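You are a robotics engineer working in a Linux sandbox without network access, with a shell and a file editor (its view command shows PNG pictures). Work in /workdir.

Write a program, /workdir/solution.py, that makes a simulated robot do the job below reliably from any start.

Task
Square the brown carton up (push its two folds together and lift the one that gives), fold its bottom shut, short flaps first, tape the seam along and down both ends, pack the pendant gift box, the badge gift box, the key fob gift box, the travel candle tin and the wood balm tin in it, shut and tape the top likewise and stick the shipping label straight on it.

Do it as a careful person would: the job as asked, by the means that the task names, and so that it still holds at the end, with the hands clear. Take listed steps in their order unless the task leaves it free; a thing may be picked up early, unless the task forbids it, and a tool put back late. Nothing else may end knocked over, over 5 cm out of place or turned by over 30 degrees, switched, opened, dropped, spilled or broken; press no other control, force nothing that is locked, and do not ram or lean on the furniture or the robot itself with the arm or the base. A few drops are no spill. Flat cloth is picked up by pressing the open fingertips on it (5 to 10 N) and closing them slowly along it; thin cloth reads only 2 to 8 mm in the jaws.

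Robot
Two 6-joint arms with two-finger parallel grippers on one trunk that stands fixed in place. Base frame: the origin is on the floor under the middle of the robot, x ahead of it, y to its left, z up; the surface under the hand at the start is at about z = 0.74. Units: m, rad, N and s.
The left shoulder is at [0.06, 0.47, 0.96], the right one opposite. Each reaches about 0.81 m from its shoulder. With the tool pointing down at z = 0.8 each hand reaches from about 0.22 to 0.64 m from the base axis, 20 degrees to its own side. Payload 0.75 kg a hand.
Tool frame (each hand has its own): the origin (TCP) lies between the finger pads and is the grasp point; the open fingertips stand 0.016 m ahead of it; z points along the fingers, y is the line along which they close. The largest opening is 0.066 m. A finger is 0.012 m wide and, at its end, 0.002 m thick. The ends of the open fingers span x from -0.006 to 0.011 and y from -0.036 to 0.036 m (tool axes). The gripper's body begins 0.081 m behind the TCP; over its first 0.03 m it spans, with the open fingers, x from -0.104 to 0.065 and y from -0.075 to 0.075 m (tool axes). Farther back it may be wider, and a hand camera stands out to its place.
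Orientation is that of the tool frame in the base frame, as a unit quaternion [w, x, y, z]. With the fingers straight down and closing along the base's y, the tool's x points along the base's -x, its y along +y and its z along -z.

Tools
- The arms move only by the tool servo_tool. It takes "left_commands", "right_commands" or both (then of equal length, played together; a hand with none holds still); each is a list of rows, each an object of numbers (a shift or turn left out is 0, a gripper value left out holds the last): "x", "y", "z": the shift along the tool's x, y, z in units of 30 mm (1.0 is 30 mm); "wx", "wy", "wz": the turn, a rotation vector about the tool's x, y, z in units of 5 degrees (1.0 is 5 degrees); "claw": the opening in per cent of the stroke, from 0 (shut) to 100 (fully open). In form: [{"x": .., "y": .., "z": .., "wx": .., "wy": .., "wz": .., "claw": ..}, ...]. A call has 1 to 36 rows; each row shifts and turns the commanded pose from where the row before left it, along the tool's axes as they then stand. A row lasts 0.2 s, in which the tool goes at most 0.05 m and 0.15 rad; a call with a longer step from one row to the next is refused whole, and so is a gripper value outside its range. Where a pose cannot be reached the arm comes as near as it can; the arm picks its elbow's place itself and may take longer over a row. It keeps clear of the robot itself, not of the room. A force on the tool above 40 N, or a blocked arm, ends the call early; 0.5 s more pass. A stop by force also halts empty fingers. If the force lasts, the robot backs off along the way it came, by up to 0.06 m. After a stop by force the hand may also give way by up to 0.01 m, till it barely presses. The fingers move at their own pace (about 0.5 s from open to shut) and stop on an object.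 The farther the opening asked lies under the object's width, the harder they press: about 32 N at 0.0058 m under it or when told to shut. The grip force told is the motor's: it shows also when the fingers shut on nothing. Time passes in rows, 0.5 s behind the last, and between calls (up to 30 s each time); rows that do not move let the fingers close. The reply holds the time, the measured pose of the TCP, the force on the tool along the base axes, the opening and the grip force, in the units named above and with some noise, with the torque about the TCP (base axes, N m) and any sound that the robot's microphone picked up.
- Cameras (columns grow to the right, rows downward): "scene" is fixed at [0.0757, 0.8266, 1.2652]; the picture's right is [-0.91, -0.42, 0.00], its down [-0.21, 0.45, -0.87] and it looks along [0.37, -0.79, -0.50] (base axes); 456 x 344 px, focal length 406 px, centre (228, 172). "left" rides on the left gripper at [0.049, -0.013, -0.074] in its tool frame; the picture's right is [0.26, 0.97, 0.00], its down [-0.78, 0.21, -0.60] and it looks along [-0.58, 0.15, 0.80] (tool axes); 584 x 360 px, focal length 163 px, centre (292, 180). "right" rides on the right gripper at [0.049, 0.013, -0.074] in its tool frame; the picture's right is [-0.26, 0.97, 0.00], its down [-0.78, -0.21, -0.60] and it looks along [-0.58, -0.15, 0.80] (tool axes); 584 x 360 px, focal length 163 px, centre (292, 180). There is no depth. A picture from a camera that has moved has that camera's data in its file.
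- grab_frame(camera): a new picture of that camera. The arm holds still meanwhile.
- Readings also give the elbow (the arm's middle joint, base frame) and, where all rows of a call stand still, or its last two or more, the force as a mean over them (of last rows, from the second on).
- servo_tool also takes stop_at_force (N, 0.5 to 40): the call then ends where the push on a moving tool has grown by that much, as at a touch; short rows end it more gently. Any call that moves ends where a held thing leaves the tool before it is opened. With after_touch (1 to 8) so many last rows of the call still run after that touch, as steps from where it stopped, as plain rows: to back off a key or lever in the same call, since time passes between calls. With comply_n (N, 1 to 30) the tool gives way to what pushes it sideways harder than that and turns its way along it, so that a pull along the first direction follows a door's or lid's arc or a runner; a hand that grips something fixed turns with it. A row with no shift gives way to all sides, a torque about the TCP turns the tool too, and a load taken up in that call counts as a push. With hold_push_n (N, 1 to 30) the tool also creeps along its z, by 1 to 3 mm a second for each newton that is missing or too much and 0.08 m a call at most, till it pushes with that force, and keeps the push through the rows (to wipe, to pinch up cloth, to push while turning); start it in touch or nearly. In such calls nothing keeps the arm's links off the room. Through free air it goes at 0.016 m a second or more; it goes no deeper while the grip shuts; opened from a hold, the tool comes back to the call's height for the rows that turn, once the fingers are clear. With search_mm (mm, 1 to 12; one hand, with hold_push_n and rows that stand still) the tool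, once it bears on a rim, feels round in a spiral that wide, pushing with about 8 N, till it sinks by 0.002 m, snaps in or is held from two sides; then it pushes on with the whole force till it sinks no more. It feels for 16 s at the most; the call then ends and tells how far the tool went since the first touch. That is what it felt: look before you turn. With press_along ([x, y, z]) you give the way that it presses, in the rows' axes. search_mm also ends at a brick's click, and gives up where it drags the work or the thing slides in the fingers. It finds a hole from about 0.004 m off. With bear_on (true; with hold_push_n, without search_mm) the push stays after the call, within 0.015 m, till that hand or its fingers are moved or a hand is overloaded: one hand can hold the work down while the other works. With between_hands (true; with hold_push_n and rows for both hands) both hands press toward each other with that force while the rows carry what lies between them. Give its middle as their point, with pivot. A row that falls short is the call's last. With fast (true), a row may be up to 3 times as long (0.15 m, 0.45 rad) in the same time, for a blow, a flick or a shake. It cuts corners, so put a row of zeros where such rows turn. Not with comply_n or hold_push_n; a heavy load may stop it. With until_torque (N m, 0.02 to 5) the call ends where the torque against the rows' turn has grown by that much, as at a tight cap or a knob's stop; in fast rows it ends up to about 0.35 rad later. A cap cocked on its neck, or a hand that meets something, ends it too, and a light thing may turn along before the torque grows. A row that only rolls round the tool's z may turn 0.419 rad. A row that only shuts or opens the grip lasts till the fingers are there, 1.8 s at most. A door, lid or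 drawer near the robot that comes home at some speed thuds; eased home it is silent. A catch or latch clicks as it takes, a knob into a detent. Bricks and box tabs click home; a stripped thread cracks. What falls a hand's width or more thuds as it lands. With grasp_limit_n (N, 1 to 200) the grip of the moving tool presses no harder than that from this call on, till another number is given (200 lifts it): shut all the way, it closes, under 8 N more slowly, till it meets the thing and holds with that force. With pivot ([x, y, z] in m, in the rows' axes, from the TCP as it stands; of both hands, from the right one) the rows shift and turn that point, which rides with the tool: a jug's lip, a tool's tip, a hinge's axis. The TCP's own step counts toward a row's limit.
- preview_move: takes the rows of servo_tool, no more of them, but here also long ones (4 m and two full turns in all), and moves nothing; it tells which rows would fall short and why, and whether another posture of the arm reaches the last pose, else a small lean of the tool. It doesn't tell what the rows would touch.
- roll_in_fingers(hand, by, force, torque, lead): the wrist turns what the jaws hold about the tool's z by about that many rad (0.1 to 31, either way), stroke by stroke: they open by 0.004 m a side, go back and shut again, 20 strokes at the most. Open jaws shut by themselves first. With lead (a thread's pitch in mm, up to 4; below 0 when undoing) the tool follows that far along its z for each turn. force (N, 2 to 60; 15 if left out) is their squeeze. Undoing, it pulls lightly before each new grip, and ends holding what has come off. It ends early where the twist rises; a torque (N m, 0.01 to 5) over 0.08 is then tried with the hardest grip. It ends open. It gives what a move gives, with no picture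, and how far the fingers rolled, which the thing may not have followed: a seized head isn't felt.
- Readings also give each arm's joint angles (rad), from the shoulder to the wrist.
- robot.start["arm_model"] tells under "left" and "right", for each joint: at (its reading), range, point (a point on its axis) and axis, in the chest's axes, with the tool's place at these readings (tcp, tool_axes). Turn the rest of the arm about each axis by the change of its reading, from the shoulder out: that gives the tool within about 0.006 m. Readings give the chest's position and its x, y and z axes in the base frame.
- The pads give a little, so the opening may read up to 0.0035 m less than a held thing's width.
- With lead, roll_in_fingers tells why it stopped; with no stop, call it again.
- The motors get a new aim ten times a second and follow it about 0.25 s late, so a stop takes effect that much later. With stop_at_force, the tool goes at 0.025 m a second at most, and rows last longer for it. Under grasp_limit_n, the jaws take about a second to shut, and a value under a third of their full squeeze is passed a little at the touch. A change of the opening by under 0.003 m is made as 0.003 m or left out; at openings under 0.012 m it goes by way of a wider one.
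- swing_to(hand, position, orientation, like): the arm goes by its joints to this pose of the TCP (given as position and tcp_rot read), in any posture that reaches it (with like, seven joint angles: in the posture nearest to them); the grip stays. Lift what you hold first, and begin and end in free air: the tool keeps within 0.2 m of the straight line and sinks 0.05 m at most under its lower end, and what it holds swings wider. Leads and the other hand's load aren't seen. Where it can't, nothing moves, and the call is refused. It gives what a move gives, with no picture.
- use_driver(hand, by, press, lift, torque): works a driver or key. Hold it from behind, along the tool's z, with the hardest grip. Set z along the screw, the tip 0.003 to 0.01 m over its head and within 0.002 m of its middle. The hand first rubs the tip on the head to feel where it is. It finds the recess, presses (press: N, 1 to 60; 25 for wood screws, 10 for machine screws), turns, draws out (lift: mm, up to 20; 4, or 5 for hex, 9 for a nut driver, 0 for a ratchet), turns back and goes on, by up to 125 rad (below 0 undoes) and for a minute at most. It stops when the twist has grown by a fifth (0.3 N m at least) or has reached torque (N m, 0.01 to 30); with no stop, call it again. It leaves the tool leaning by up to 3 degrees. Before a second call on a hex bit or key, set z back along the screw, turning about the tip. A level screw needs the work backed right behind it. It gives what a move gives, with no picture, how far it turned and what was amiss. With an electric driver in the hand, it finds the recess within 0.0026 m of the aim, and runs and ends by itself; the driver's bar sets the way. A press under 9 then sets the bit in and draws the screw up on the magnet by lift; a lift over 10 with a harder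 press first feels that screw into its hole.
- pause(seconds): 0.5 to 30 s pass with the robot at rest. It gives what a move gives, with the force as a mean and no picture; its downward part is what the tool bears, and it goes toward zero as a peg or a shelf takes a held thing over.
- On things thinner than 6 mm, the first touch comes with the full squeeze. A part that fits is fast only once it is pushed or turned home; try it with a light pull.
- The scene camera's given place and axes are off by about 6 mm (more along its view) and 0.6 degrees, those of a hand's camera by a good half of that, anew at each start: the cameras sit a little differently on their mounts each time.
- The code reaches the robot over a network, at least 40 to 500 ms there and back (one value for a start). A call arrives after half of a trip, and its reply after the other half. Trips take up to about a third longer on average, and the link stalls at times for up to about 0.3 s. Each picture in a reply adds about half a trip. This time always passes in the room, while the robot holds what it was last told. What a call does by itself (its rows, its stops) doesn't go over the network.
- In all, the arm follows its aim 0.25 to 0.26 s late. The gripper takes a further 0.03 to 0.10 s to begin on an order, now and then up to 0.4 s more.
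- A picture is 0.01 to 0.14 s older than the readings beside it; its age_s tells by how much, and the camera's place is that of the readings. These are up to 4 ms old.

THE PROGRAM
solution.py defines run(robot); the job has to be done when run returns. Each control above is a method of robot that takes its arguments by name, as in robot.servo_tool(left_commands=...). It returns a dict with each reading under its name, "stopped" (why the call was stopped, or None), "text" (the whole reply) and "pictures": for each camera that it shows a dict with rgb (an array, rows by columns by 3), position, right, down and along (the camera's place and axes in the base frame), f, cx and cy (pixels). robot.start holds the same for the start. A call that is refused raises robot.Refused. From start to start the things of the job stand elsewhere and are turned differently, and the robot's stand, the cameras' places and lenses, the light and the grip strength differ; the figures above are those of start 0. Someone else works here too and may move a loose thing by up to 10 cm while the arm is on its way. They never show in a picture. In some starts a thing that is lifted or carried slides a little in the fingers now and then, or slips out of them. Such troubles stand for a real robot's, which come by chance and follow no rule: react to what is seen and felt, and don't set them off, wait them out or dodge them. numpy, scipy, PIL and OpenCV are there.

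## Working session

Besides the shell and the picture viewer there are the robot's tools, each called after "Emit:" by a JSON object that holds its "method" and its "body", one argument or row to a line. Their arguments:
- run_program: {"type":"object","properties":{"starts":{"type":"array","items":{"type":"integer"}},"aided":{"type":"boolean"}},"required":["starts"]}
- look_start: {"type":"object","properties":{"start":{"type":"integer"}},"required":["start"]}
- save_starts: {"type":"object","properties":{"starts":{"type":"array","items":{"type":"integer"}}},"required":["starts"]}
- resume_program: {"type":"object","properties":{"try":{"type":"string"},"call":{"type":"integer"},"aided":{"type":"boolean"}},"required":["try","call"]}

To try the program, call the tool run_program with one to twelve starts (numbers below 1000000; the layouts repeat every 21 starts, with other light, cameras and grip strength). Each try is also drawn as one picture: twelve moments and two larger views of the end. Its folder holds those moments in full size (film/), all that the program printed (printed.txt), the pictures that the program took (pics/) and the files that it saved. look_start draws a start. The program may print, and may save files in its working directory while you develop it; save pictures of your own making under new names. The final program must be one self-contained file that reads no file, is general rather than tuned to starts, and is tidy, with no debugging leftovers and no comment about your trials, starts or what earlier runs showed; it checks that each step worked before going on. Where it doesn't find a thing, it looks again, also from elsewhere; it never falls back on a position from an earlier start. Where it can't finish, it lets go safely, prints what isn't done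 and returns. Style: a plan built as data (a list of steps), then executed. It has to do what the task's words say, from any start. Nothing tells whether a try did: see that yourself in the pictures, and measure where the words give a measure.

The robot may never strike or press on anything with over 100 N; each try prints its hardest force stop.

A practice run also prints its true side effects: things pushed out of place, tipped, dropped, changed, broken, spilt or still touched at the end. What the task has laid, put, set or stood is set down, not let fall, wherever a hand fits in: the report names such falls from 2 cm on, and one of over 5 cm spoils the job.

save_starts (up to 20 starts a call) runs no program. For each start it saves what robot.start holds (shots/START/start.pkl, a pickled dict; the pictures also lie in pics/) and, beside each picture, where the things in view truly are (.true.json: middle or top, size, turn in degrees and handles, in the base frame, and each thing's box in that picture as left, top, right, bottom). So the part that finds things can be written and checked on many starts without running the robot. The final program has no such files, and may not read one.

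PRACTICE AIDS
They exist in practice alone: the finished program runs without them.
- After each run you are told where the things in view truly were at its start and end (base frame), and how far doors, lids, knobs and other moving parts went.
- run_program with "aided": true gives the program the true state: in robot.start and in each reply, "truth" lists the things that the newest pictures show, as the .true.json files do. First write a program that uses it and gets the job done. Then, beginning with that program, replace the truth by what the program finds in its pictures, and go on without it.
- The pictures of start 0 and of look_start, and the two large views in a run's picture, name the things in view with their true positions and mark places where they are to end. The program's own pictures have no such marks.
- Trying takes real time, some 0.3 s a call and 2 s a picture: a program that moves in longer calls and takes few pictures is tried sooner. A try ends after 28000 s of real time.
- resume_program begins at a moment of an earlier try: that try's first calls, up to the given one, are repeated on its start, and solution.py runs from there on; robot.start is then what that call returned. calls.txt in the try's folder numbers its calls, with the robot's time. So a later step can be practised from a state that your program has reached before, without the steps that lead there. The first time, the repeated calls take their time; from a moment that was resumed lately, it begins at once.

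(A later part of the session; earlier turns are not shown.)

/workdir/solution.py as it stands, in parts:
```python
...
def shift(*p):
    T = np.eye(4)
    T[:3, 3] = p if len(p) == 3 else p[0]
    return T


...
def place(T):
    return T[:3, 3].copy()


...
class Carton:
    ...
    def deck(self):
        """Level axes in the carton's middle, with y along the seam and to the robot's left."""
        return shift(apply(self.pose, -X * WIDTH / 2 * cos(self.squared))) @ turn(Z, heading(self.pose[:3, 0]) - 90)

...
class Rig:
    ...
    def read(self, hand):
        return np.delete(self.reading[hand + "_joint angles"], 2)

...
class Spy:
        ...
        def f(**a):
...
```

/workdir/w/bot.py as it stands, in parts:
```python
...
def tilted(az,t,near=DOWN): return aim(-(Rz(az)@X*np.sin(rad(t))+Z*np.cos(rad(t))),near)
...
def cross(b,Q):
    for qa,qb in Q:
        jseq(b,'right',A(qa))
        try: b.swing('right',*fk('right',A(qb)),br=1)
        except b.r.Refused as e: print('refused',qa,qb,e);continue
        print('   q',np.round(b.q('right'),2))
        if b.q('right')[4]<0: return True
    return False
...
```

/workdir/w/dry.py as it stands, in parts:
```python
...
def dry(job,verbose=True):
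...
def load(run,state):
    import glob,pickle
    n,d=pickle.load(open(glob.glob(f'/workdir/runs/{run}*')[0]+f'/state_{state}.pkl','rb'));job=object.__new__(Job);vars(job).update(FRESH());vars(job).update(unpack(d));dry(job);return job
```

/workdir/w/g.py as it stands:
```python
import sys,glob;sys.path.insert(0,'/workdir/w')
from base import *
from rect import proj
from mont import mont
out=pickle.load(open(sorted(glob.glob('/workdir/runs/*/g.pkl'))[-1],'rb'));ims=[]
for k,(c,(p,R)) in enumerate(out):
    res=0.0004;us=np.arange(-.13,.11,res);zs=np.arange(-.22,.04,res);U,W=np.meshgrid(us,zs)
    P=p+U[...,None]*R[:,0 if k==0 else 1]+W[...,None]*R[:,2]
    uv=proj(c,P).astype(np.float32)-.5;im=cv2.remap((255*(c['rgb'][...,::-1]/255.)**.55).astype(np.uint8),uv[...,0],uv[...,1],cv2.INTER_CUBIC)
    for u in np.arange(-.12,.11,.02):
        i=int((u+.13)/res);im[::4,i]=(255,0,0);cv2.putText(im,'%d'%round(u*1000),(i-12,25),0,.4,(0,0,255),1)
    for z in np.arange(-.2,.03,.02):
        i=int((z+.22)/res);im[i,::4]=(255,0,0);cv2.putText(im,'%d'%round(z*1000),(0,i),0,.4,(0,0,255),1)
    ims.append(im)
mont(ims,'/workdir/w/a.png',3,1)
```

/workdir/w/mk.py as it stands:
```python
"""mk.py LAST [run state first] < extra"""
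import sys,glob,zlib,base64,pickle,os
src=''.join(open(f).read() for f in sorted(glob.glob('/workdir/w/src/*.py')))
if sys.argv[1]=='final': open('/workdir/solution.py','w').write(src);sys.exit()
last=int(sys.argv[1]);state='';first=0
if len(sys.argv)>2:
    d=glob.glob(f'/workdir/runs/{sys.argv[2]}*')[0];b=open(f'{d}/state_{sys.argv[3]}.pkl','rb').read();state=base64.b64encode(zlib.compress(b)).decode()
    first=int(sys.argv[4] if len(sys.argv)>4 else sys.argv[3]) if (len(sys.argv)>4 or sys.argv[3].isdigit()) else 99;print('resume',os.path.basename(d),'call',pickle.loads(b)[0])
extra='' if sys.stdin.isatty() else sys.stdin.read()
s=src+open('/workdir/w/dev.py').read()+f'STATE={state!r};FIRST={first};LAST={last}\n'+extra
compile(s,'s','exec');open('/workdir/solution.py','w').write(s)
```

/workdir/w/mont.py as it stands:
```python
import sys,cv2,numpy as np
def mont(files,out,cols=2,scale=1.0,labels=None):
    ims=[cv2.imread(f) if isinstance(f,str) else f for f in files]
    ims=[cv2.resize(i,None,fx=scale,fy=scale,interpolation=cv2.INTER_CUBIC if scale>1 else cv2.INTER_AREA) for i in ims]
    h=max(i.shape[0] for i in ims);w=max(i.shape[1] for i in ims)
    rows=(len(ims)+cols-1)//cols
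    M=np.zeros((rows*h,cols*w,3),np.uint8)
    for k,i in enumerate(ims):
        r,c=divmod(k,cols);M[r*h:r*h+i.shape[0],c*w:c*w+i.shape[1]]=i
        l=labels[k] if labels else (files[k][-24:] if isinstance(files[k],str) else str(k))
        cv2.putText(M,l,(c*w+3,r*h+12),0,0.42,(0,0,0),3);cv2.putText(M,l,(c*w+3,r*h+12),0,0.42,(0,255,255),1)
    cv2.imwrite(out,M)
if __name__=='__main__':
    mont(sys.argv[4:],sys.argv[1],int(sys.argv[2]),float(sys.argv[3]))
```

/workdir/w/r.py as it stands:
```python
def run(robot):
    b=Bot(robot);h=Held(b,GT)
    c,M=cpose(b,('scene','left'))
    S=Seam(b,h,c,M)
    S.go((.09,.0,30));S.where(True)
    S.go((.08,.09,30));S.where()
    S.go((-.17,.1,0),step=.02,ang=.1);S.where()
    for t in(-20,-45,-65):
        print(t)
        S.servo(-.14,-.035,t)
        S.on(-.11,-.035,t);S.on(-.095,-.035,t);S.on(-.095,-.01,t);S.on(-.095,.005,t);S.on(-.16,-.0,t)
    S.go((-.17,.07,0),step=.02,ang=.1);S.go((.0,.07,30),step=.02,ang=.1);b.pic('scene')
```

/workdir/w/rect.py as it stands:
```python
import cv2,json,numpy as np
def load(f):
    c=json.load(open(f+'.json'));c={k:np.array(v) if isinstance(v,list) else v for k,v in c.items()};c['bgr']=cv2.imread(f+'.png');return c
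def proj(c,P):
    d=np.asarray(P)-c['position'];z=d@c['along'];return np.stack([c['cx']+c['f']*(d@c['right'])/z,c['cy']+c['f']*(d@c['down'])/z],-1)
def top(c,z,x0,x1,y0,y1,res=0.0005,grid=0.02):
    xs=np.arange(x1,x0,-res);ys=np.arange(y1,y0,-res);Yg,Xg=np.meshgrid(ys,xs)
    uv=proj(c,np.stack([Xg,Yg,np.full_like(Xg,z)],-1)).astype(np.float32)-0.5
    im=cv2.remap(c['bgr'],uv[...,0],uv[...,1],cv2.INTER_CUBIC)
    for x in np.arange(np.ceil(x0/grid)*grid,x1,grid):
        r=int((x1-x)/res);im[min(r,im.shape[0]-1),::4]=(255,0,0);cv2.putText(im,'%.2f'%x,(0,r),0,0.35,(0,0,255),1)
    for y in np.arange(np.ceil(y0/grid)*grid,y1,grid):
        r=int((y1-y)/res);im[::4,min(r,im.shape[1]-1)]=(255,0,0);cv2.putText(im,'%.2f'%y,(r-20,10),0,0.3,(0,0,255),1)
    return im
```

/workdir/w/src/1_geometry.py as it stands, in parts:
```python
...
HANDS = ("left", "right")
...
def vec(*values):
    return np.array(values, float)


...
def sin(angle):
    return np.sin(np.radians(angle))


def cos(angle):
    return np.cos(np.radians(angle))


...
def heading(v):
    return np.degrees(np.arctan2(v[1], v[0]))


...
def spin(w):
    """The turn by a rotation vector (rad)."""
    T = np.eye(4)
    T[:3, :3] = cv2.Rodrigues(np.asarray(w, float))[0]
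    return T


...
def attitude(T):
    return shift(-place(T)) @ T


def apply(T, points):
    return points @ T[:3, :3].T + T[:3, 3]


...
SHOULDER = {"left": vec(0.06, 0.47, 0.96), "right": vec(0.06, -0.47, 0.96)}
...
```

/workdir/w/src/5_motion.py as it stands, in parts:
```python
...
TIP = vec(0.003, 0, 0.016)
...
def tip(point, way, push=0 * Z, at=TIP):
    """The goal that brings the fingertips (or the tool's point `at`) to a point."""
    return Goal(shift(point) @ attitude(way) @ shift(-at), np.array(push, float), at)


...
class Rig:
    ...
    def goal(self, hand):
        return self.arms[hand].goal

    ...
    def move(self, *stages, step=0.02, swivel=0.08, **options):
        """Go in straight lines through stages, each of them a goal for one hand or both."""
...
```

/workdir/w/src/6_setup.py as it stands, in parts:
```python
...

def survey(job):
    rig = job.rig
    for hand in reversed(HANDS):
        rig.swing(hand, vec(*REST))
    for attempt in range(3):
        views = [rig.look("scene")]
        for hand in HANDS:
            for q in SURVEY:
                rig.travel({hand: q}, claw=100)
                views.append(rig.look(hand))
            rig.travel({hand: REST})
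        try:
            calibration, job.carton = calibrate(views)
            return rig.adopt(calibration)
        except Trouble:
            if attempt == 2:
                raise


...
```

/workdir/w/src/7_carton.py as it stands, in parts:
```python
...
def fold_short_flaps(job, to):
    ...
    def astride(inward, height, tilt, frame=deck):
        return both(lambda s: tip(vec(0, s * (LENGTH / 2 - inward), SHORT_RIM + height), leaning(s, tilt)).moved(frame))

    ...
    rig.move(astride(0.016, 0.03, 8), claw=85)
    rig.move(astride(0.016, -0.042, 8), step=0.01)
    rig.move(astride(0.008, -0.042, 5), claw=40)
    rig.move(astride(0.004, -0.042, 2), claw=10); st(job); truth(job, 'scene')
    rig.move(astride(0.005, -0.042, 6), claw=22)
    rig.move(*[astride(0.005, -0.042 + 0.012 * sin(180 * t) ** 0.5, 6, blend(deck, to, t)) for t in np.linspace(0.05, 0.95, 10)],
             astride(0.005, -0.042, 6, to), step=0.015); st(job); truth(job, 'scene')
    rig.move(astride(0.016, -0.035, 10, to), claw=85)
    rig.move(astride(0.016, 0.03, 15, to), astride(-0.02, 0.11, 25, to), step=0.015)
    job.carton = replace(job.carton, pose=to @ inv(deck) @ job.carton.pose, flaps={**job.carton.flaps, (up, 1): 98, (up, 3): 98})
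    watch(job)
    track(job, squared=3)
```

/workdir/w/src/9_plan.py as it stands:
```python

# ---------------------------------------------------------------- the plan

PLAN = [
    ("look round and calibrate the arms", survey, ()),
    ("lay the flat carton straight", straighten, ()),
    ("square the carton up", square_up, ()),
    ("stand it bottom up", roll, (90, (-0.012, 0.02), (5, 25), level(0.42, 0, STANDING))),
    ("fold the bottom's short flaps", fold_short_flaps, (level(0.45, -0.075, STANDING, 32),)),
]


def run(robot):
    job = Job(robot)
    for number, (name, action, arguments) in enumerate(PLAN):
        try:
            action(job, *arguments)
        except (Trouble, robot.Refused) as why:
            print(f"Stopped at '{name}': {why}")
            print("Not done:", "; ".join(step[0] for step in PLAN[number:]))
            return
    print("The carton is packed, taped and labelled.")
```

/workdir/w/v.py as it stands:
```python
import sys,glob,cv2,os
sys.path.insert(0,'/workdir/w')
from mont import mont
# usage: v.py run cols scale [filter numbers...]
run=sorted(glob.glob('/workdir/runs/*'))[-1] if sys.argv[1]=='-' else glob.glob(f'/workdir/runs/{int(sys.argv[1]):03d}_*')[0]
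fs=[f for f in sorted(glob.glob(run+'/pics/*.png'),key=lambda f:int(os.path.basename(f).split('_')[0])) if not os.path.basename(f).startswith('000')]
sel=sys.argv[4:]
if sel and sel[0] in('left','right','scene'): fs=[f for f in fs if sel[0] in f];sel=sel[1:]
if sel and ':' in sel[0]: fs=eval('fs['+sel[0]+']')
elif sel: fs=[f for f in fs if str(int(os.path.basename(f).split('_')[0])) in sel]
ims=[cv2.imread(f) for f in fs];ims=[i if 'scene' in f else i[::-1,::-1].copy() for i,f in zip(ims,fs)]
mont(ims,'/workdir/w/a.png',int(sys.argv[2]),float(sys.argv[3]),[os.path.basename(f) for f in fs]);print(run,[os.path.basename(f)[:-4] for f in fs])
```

View /workdir/start0/pics/000_scene.png

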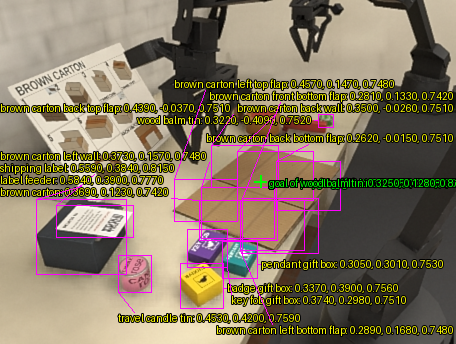

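```bash
cd /workdir; sed -i 's/level(0.45, -0.075, STANDING, 32)/level(0.42, -0.07, STANDING, 45)/' w/src/9_plan.py; python3 w/mk.py 4 </dev/null; cat > /tmp/d.py <<'E'
exec(open('/workdir/w/dry.py').read()); job=load('056_start14',3)
print(place(job.carton.pose), job.carton.deck())
job.carton.pose=shift(-.02,0,0)@job.carton.pose
for name,a,args in PLAN[3:5]:
    print(name)
    try: a(job,*args)
    except Trouble as e:
        import traceback;print('TROUBLE',e,[f.lineno for f in traceback.extract_tb(e.__traceback__)])
E
python3 /tmp/d.py; grep -n "def roll\|def fold_short" solution.py
```

```text
[ 0.4 -0.   0.8] [[ 1.  -0.   0.   0.4]
 [ 0.   1.   0.  -0. ]
 [ 0.   0.   1.   0.8]
 [ 0.   0.   0.   1. ]]
stand it bottom up
  line [873] left 7 rows to [398.  124.6 838. ] q [0.43, 0.81, 2.01, 2.06, 1.42, -1.29] low 0.760 right 7 rows to [ 398.1 -159.3  838. ] q [0.33, 0.8, 2.06, 1.98, 1.46, -1.31] low 0.760
  line [875] left 5 rows to [398.  110.6 838. ] q [0.46, 0.82, 1.99, 2.1, 1.4, -1.28] low 0.760 right 5 rows to [ 398.1 -145.3  838. ] q [0.37, 0.8, 2.04, 2.01, 1.44, -1.31] low 0.760
fold the bottom's short flaps
  line [903] hands 0.045
  line [905] hands 0.041
  line [906] hands 0.058
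  line [907] hands 0.058
  line [908] hands 0.064
  line [909] hands 0.062
  line [911] right 12 rows to [ 497.6 -143.3  887.4] q [0.6, 0.78, 0.95, 0.1, 1.44, -0.2] reach 0.564
  line [913] right 1 rows to [ 490.6 -136.3  894.3] q [0.6, 0.78, 0.93, 0.17, 1.47, -0.21] reach 0.566 hands 0.065
TROUBLE the right arm cannot reach [ 0.5 -0.1  1. ] [6, 914, 635, 540]
855:def roll(job, angle, grip, tilts, end):
886:def fold_short_flaps(job, to):
```

```bash
cd /workdir; python3 - <<'E'
p='w/src/7_carton.py';s=open(p).read()
s=s.replace("""    rig.move(astride(0.016, 0.03, 15, to), astride(-0.02, 0.11, 25, to), step=0.015)
""","""    rig.move(astride(0.016, 0.03, 22, to), step=0.015)
    rig.move({hand: tip(apply(rig.goal(hand).pose, TIP) + Z * 0.075, homeward(hand, rig.goal(hand).pose, 40)) for hand in HANDS})
""")
open(p,'w').write(s)
p='w/src/6_setup.py';s=open(p).read()
s=s.replace('''def survey(job):''','''def tilted(way, azimuth, tilt):
    """The attitude nearest to `way` whose wrist is leant from upright toward this azimuth."""
    z = -vec(sin(tilt) * cos(azimuth), sin(tilt) * sin(azimuth), cos(tilt))
    axis = np.cross(way[:3, 2], z)
    return spin(axis / max(norm(axis), 1e-9) * np.arctan2(norm(axis), way[:3, 2] @ z)) @ attitude(way)


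def homeward(hand, pose, tilt):
    return tilted(pose, heading(SHOULDER[hand] - place(pose)), tilt)


def survey(job):''')
open(p,'w').write(s)
E
python3 w/mk.py 4 </dev/null; python3 /tmp/d.py | tail -4
```

```text
  line [922] right 12 rows to [ 497.6 -143.3  887.4] q [0.6, 0.78, 0.95, 0.1, 1.44, -0.2] reach 0.564
  line [924] right 1 rows to [ 490.6 -136.3  894.3] q [0.6, 0.78, 0.93, 0.17, 1.47, -0.21] reach 0.566 hands 0.065
  line [925] right 5 rows to [ 492.8 -138.6  958.3] q [0.52, 0.82, 0.67, 0.38, 1.74, -0.22] reach 0.589
  line [926] right 11 rows to [ 480.1 -141.3 1032.7] q [0.67, 0.17, 1.6, -0.01, 0.67, 0.03] reach 0.578
```

Emit:
{"method": "run_program", "body": {
  "starts": [14],
  "aided": true
}}

```text
start 14: the program ran to its end; ended at 172 s after 82 calls; force stops 0; side effects: order carton is still touched; order carton front bottom is still touched; picture: runs/058_start14/film.png
truly, at the start (base frame, m): brown carton middle [0.425, 0.105, 0.742], turned -90.0 degrees; pendant gift box middle [0.31, 0.295, 0.753], turned -86.0 degrees; brown carton inside top [0.38, 0.105, 0.818], turned -90.0 degrees; badge gift box middle [0.315, 0.39, 0.756], turned -96.0 degrees; key fob gift box middle [0.395, 0.3, 0.751], turned -93.0 degrees; travel candle tin middle [0.405, 0.4, 0.759], turned -90.0 degrees; wood balm tin middle [0.435, -0.39, 0.752], turned -90.0 degrees; shipping label middle [0.54, 0.34, 0.815], turned -90.0 degrees; brown carton back bottom flap middle [0.336, -0.045, 0.751], turned to 0.0 degrees (shut 90.0, open 0.0); brown carton right bottom flap middle [0.34, -0.08, 0.744], turned to -0.0 degrees (shut 90.0, open 0.0); brown carton front bottom flap middle [0.336, 0.105, 0.742], turned to 0.0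 degrees (shut 90.0, open 0.0); brown carton back wall middle [0.425, -0.045, 0.751], turned to 178.0 degrees (shut 90.0, open 0.0); brown carton left bottom flap middle [0.34, 0.14, 0.748], turned to 0.0 degrees (shut 90.0, open 0.0); brown carton left wall middle [0.425, 0.14, 0.748], turned to 2.0 degrees (shut 90.0, open 0.0); brown carton back top flap middle [0.514, -0.045, 0.751], turned to 0.0 degrees (shut 90.0, open 0.0); label feeder middle [0.566, 0.34, 0.777], turned -90.0 degrees
truly, at the end (base frame, m): brown carton middle [0.262, 0.019, 0.8], turned -51.0 degrees; pendant gift box middle [0.31, 0.295, 0.753], turned -86.0 degrees; brown carton inside top [0.259, -0.011, 0.884], turned -51.0 degrees; badge gift box middle [0.315, 0.39, 0.756], turned -96.0 degrees; key fob gift box middle [0.395, 0.3, 0.751], turned -93.0 degrees; travel candle tin middle [0.405, 0.4, 0.759], turned -90.0 degrees; wood balm tin middle [0.435, -0.39, 0.752], turned -90.0 degrees; shipping label middle [0.54, 0.34, 0.815], turned -90.0 degrees; brown carton back bottom flap middle [0.29, -0.089, 0.938], turned to 0.0 degrees (shut 90.0, open 0.0); brown carton right bottom flap middle [0.315, -0.146, 0.852], turned to 0.0 degrees (shut 90.0, open 0.0); brown carton left top flap middle [0.3, 0.134, 0.861], turned to 0.0 degrees (shut 90.0, open 0.0); brown carton back wall middle [0.353, -0.032, 0.913], turned to 115.9 degrees (shut 90.0, open 0.0); brown carton left wall middle [0.24, 0.078, 0.884], turned to 64.1 degrees (shut 90.0, open 0.0); brown carton right wall middle [0.375, -0.091, 0.829], turned to 64.1 degrees (shut 90.0, open 0.0); brown carton back top flap middle [0.415, 0.026, 0.888], turned to 0.9 degrees (shut 90.0, open 0.0); brown carton left bottom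 flap middle [0.18, 0.023, 0.908], turned to 0.0 degrees (shut 90.0, open 0.0)
truly, parts that move: brown carton back bottom flap turns from 90 (shut) to 0 (open) degrees: 0 at the start, 0 to 0 on the way, 0 at the end; brown carton right bottom flap turns from 90 (shut) to 0 (open) degrees: -0 at the start, -0 to -0 on the way, 0 at the end; brown carton front bottom flap turns from 90 (shut) to 0 (open) degrees: 0 at the start, 0 to 0 on the way, 0 at the end; brown carton back wall turns from 90 (shut) to 0 (open) degrees: 178 at the start, 45 to 178 on the way, 115.9 at the end; brown carton left bottom flap turns from 90 (shut) to 0 (open) degrees: 0 at the start, 0 to 0 on the way, 0 at the end; brown carton left wall turns from 90 (shut) to 0 (open) degrees: 2 at the start, 2 to 135 on the way, 64.1 at the end; brown carton back top flap turns from 90 (shut) to 0 (open) degrees: 0 at the start, 0 to 0.9 on the way, 0.9 at the end; brown carton left top flap turns from 90 (shut) to 0 (open) degrees: 0 at the start, 0 to 0 on the way, 0 at the end
[0] look round and calibrate the arms: done, call 29, t 72.3
   >> 29   wall 2.0
[1] lay the flat carton straight: done, call 41, t 89.0
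   >> 41   wall 2.0
   49  l miss [1.4 0.5 1.4] F [-5.5  7.4  1.5] g0 r miss [2.6 1.5 3.2] F [6.2 1.7 0.3] g66
   >> 50  front [0.412, -0.007, 0.748] yaw 0.0 tilt 3 est [408.  104.9 742. ] 0.2 2 wall 68.9
   51  l miss [ 1.1  2.6 -0.4] F [ 1.9  4.8 -0.7] g0 r miss [ 2.9 -0.8  6.8] F [ -5.9 -10.3   7.4] g66
   >> 52  front [0.415, -0.013, 0.788] yaw 0.0 tilt 25 est [408.  104.9 742. ] 0.2 2 wall 135.0
   53  l miss [-1.7 -3.8  2.6] F [-4.8  3.3  1.8] g0 r miss [-3.   4.1  4.6] F [-0.4 -0.9 -1.7] g66
   >> 54  front [0.412, -0.013, 0.77] yaw 0.0 tilt 15 est [408.  104.9 742. ] 0.2 2 wall 108.1
   55  l miss [-0.9 -0.5  0.1] F [-4.9  4.4  2.6] g0 r miss [0.8 0.4 4.1] F [-1.  -1.  -3.6] g66
   >> 56  c [412.9 -13.  819.7] yaw -0.1 est-true [ -4.9 118.   -1.7] [-1.1  0.1  0.4] wall 88.2
      match [ 4.2 -3.7 -0.2 -5.3] [0.2 0.6 0.1 0.4] 562 0.98
[2] square the carton up: done, call 63, t 132.9
   >> 63  c [412.8 -24.1 817.7] yaw -0.2 est-true [-0.2 15.4  0.3] [-2.1  0.1  0.3] wall 80.9
   69  l miss [1.6 1.3 0.7] F [-2.5 11.7 -0.5] g66 r miss [ 1.8 -1.8  1.3] F [ -3.2 -12.5   0. ] g66
   >> 70  c [413.9 -22.8 818.6] yaw -0.4 est-true [-1.3 14.  -0.6] [-0.1  0.   0.5] wall 89.9
   71  l miss [-15.3 -17.4   3.8] F [-5.6  2.9  0.9] g66 r miss [-13.4  15.7   2.1] F [-6.7 -1.6  1.1] g66
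   >> 72  front [0.266, 0.02, 0.811] yaw 42.0 tilt 30 est [412.6  -8.7 742. ] 0.0 81 wall 68.9
   74  l miss [-14.2 -16.5   4.7] F [1.2 1.5 2.6] g66 r miss [-13.4  15.8   3.5] F [ 1.6 -0.5  2.4] g66
   >> 75  front [0.266, 0.021, 0.811] yaw 43.0 tilt 31 est [412.6  -8.7 742. ] 0.0 81 wall 58.4 ft 3
      match [0.3 9.3 1.4 1.1] [6.7 5.9 3.6 3.3] 21 0.03
      match [-2.4  3.4  1.8 -0.4] [3.1 4.4 1.9 1.6] 50 0.07
      match [3.4 9.5 0.6 0.2] [15.6  6.1  6.1  3.6] 5 0.01
      match [  7.6 -16.7  -0.2  -0.4] [4.  5.2 2.3 2.5] 22 0.03
      match [-4.4  5.7 -2.8  0.1] [6.5 6.4 4.7 3.3] 42 0.05
      match [-2.1 -3.4 -0.4 -0.5] [2.  3.7 1.1 1.7] 29 0.04
      match [ -4.2 -27.3  -0.9  -0.2] [1.3 2.8 0.8 1.3] 69 0.08
      match [ 2.2  1.3  1.1 -0.2] [3.5 3.3 1.7 2. ] 24 0.03
      match [-10.4   3.5  -2.1  -0.5] [1.5 7.1 0.9 2.9] 35 0.06
FAILED at call 81 Trouble the carton does not look as it should ['roll:894', 'track:775']
   >> 82  front [0.262, 0.019, 0.8] yaw 39.0 tilt 21 est [344.   12.2 866. ] 0.0 88 wall 64.1
```

View /workdir/runs/058_start14/film.png

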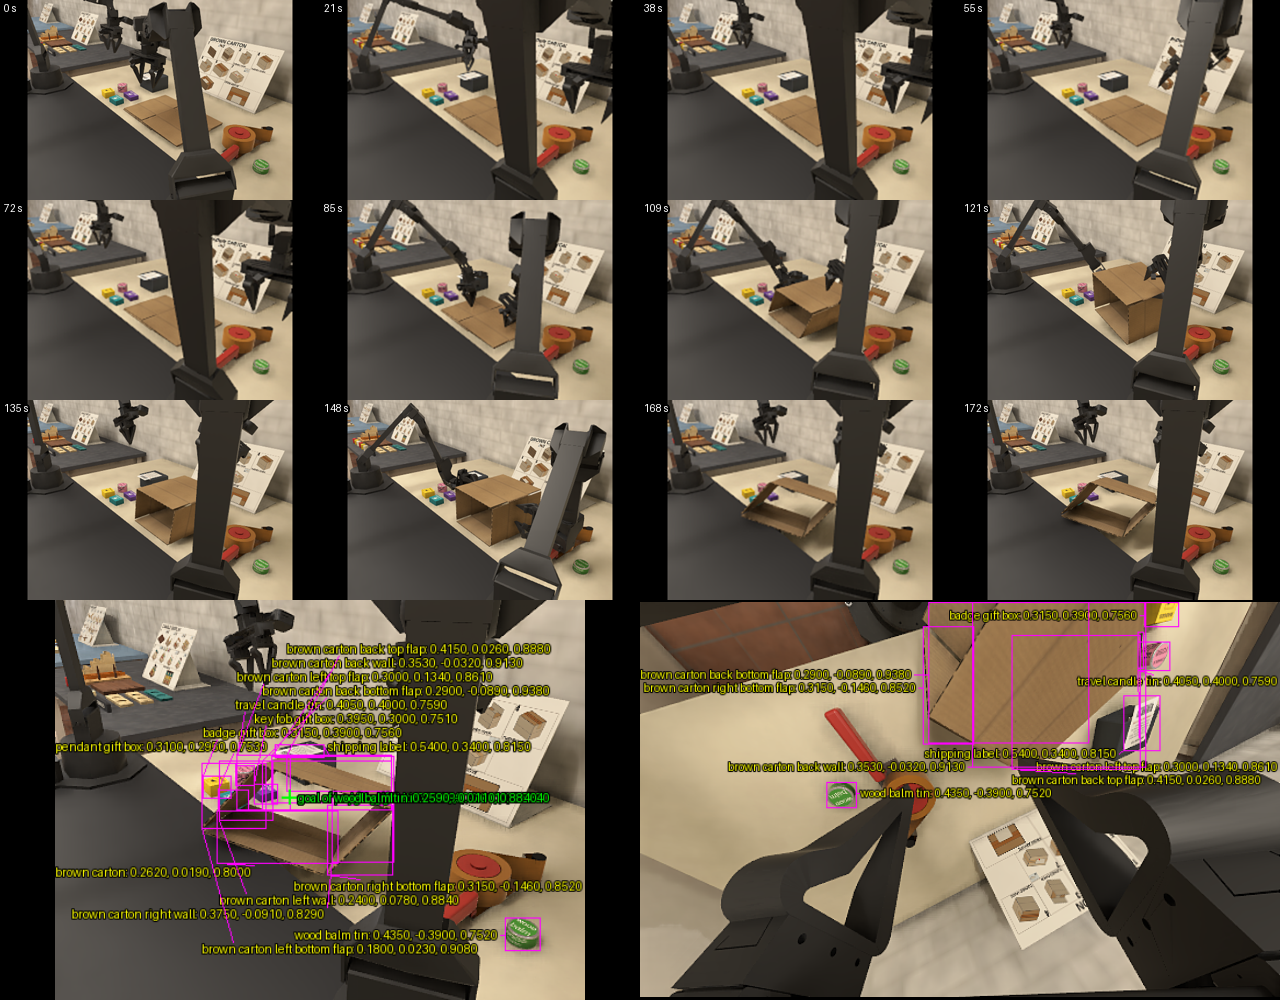

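```bash
cd /workdir; python3 w/v.py 58 2 1 70 72 75 76; grep -rn "ends(" w/c*.py w/s*.py w/t*.py w/r.py w/g.py 2>/dev/null | head -20
```

```text
/workdir/runs/058_start14 ['070_scene', '076_left']
w/s2.py:17:        G=ends(A(cx,cy,.875),Rz(yaw)@Ry(90)@M0,0,tilt=t,cam=-cam)
```

View /workdir/w/a.png

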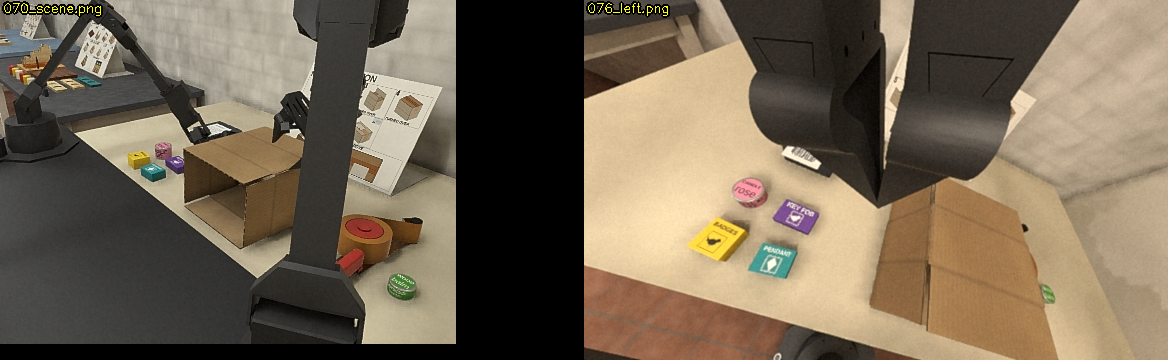

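```bash
cd /workdir; ls runs/058_start14 runs/058_start14/film runs/025_start14; ls runs/058_start14/pics | tr '\n' ' '; for r in 019 020 021 022 023 024 025 026 027; do echo == $r; tail -n 4 runs/${r}_*/printed.txt | cut -c1-200; done; cat w/s2.py
```

```text
runs/025_start14:
calls.txt
film
film.png
log.pkl
pics
printed.txt
solution.py

runs/058_start14:
calls.txt
film
film.png
log.pkl
pics
printed.txt
solution.py
state_1.pkl
state_2.pkl
state_3.pkl
views.pkl

runs/058_start14/film:
00_0s.png
01_21s.png
02_38s.png
03_55s.png
04_72s.png
05_85s.png
06_109s.png
07_121s.png
08_135s.png
09_148s.png
10_168s.png
11_172s.png
000_left.json 000_left.png 000_right.json 000_right.png 000_scene.json 000_scene.png 003_scene.json 003_scene.png 005_left.json 005_left.png 008_left.json 008_left.png 011_left.json 011_left.png 014_left.json 014_left.png 016_left.json 016_left.png 019_left.json 019_left.png 023_right.json 023_right.png 026_right.json 026_right.png 029_right.json 029_right.png 031_right.json 031_right.png 034_right.json 034_right.png 037_right.json 037_right.png 041_left.json 041_left.png 042_right.json 042_right.png 044_scene.json 044_scene.png 051_left.json 051_left.png 052_right.json 052_right.png 053_scene.json 053_scene.png 064_scene.json 064_scene.png 066_scene.json 066_scene.png 068_scene.json 068_scene.png 070_scene.json 070_scene.png 076_left.json 076_left.png 077_right.json 077_right.png 078_scene.json 078_scene.png 086_scene.json 086_scene.png 088_scene.json 088_scene.png 091_scene.json 091_scene.png 096_left.json 096_left.png 097_right.json 097_right.png 098_scene.json 098_scene.png 099_scene.json 099_scene.png == 019
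   gun 15 [0.438, -0.28, 0.799] yaw 10.0 tilt 16 h [0.353, -0.313, 0.824] tcp [ 0.39  -0.31   0.806] gap 0.022 20.7 F [-1.   0.  -8.6] [-0.04, -0.03, -0.07] 
   gun 17 [0.438, -0.28, 0.81] yaw 10.0 tilt 20 h [0.355, -0.313, 0.842] tcp [ 0.39  -0.31   0.821] gap 0.0218 20.5 F [-0.3  0.6 -7.5] [-0.04, -0.03, -0.07] 
   gun 19 [0.438, -0.28, 0.821] yaw 10.0 tilt 25 h [0.358, -0.313, 0.86] tcp [ 0.391 -0.31   0.836] gap 0.0218 20.6 F [-0.5  0.4 -8.9] [-0.02, -0.09, -0.04] 
   gun 20 [0.439, -0.28, 0.822] yaw 10.0 tilt 25 h [0.359, -0.312, 0.862] tcp [ 0.391 -0.31   0.836] gap 0.0218 20.6 F [-0.5  0.4 -8.9] [-0.02, -0.09, -0.04] 
== 020
  !! right row 2 reach 0.591 [ 0.35  0.68  0.64  0.18  2.32 -2.79]
   gun 19 [0.484, -0.276, 0.965] yaw 11.0 tilt 77 h [0.466, -0.297, 1.056] tcp [ 0.454 -0.3    1.047] gap 0.0217 20.8 F [-12.3  -4.6  -8.4] [-0.09, -0.05, -0.01] 
   gun 21 [0.519, -0.272, 0.982] yaw 8.0 tilt 49 h [0.462, -0.298, 1.054] tcp [ 0.455 -0.3    1.038] gap 0.0217 21.2 F [10.2  4.3 -0.8] [-0.15, 0.51, -0.01] 
   gun 22 [0.519, -0.272, 0.982] yaw 8.0 tilt 49 h [0.462, -0.298, 1.054] tcp [ 0.455 -0.3    1.038] gap 0.0217 21.2 F [10.2  4.3 -0.8] [-0.15, 0.51, -0.01] 
== 021
   G 32 roller [ 0.377 -0.083  0.794] u [ 0.5  -0.   -0.87] w [-0.04 -1.   -0.02] in hand [-164.  -23.  100.] gap 0.0218 F [ 2.1 -0.2 -8.7] [0.23, 0.31, 0.14] 
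   >> 34 lewa 2; frbo 0; leto 0; lebo 0; bawa 178; bato 0.5; babo 0; ribo -0
       {'name': 'shipping label', 'centre': [0.54, 0.34, 0.815], 'size': [0.076, 0.114, 0.0], 'yaw': -90.0, 'tilt': 0}
       {'name': 'red tape gun', 'centre': [0.359, -0.085, 0.943], 'size': [0.307, 0.125, 0.058], 'yaw': -1.0, 'tilt': 91, 'handles': [[0.297, -0.084, 1.015]]}
== 022
  !! right row 4 reach 0.276 [ 1.    0.18  2.39  3.12  0.72 -1.02]
  !! right row 5 reach 0.278 [ 1.    0.14  2.39  3.12  0.68 -1.02]
  !! right row 6 reach 0.279 [ 1.    0.11  2.38  3.12  0.65 -1.02]
   G 30 roller [ 0.45  -0.084  0.811] u [ 0.86 -0.01 -0.52] w [-0.01 -1.    0.  ] in hand [-156.  -34.   99.] gap 0.0217 F [  1.2   1.4 -10.6] [0.2, 0.23, -0.05] 
== 023
   G 16 roller [0.446 0.128 0.762] u [ 0.77 -0.04 -0.64] w [ 0.09 -0.98  0.17] in hand [-168.   37.   75.] gap 0.0281 F [-4.6 -4.1 14.9] [-0.2, -1.79, -0.14] 
   G 18 roller [0.438 0.108 0.761] u [ 0.88 -0.12 -0.45] w [ 0.01 -0.97  0.26] in hand [-163.   76.   59.] gap 0.0385 F [4.2 7.1 8.9] [-0.36, -2.19, 0.23] 
   G 20 roller [0.329 0.066 0.767] u [ 0.59 -0.33 -0.74] w [-0.11 -0.94  0.33] in hand [-184.   29.   40.] gap 0.0264 F [ 1.6  6.9 -4. ] [0.04, -0.19, 0.14] 
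   >> 21 C [0.428, 0.1, 0.742] yaw -89.0 tilt 0; lebo 0.4; frbo 0; lewa 2; leto 0; babo 0; frto 0
== 024
   >> 28 C [0.423, 0.125, 0.742] yaw -89.0 tilt 0; lebo -0; frbo 0; babo 0; bawa 159.2; lewa 20.8; bato 0; leto -0; frto 0
29 r goal [0.425 0.005 0.913] err [ 5.5 -1.6  4.3] [-0.1  1.1 -1. ] F [ 9.2  8.  -1.2] gap 0.066  t 54.9
   >> 30 C [0.423, 0.125, 0.742] yaw -89.0 tilt 0; lebo -0; frbo 0; bawa 159.2; bato 0; babo 0; riwa 20.8; lewa 20.8; ribo -0
   >> 33 C [0.423, 0.125, 0.742] yaw -89.0 tilt 0; bawa 159.2; lebo -0; frbo 0; bato 0; babo 0; riwa 20.8; ribo -0; lewa 20.8
== 025
PREVIEW [0.29 0.13 0.76] left hand would fall short: row 1, 2 (row 1: the arm can't take that pose from this posture; short by 0.012 m and 0.087 rad; another posture of the arm reaches the last pose)
PREVIEW [ 0.29 -0.05  0.76] every row is in reach
PREVIEW [ 0.29 -0.05  0.76] left hand would fall short: row 1, 2 (row 1: joint 4 at its end (1 is at the shoulder); short by 0.161 m and 1.466 rad; no clear posture reaches the last pose from here)
PREVIEW [ 0.29 -0.04  0.76] every row is in reach
== 026
(124, 0.1, 0.07, 90, 60) L [0.417 0.144 0.822] [-6.6  0.4 15.5] R [ 0.444 -0.013  0.89 ] [ -5.1 -13.7   4.4] d 0.174 None
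   >> 11 C [0.435, 0.008, 0.776] yaw -80.0 tilt 10; lewa 135; leto -0; lebo -0; bawa 45; riwa 135; bato 0; rito -0; babo 0
(80, 0.1, 0.07, 80, 60, 0, -0.03) L [0.423 0.14  0.814] [ 6.  -2.2 -5.1] R [ 0.425 -0.131  0.904] [ 7.5  2.4 -3. ] d 0.286 None
   >> 13 C [0.413, 0.009, 0.742] yaw -92.0 tilt 0; lewa 85.8; leto -0; lebo -0; riwa 85.8; bawa 94.2; rito -0; bato 0; ribo -0
== 027
   18 l err [-0.  1. 10.] [-1. -1.  0.] F [-4.9  3.7  1.4] r err [ 2. -3.  7.] [ 0. -1.  0.] F [-4.  -5.8  1.2] 
   >> 19 c [0.392 0.187 0.786] l [-0.    0.92  0.39] h [ 1.    0.03 -0.06] wall 29.2 
   20 l err [-2.  2. -1.] [ 0. -0.  0.] F [ 2.  -1.5 -4.1] r err [-1. -1. -6.] [-1. -0.  0.] F [ 6.1  7.8 -2.3] 
   >> 21 c [0.391 0.202 0.799] l [-0.04  0.97  0.24] h [1.   0.04 0.01] wall 46.1 
exec(open('/workdir/w/s1.py').read().split("if __name__")[0]);exec(open('/workdir/w/bot.py').read())
KEY=np.array([(-.125,-.05,6),(-.125,.012,6),(0,.012,25),(.125,.012,42),(.125,-.05,42),(.125,-.05,25)])
FINE=np.vstack([np.linspace(a,b,4,endpoint=False) for a,b in zip(KEY,KEY[1:])]+[KEY[-1:]])
src=open('/workdir/w/s1.py').read();exec(src[src.index('def path'):src.index('def score')].replace('def path','def tp'))
PS=range(90,181,15)
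for beta in(70,90):
  print('beta',beta,'  psi:',list(PS))
  for cx in(.39,.42,.45):
    for cy in(0,-.04,-.08):
        print(' c',cx,cy,'\t',' '.join('%5.2f%s'%min(score('right',tp((cx,cy),psi,beta,1,top)) for top in(.845,.921)) for psi in PS))
print('grasp yaw 0 15 30 45 60')
for cx,cy in((.40,0),(.40,-.04),(.42,-.04)):
  for tilt in(0,30):
    for cam,t in((Z,-tilt),(-Z,tilt)):
      o=[]
      for yaw in(0,15,30,45,60):
        G=ends(A(cx,cy,.875),Rz(yaw)@Ry(90)@M0,0,tilt=t,cam=-cam)
        o.append(' '.join('%5.2f'%min(margin(ik(h,*G[h])[0][0]),(.598-ik(h,*G[h])[1])*8) for h in HANDS))
      print(cx,cy,tilt,'cam up' if cam[2]>0 else 'cam dn',' | '.join(o))
```

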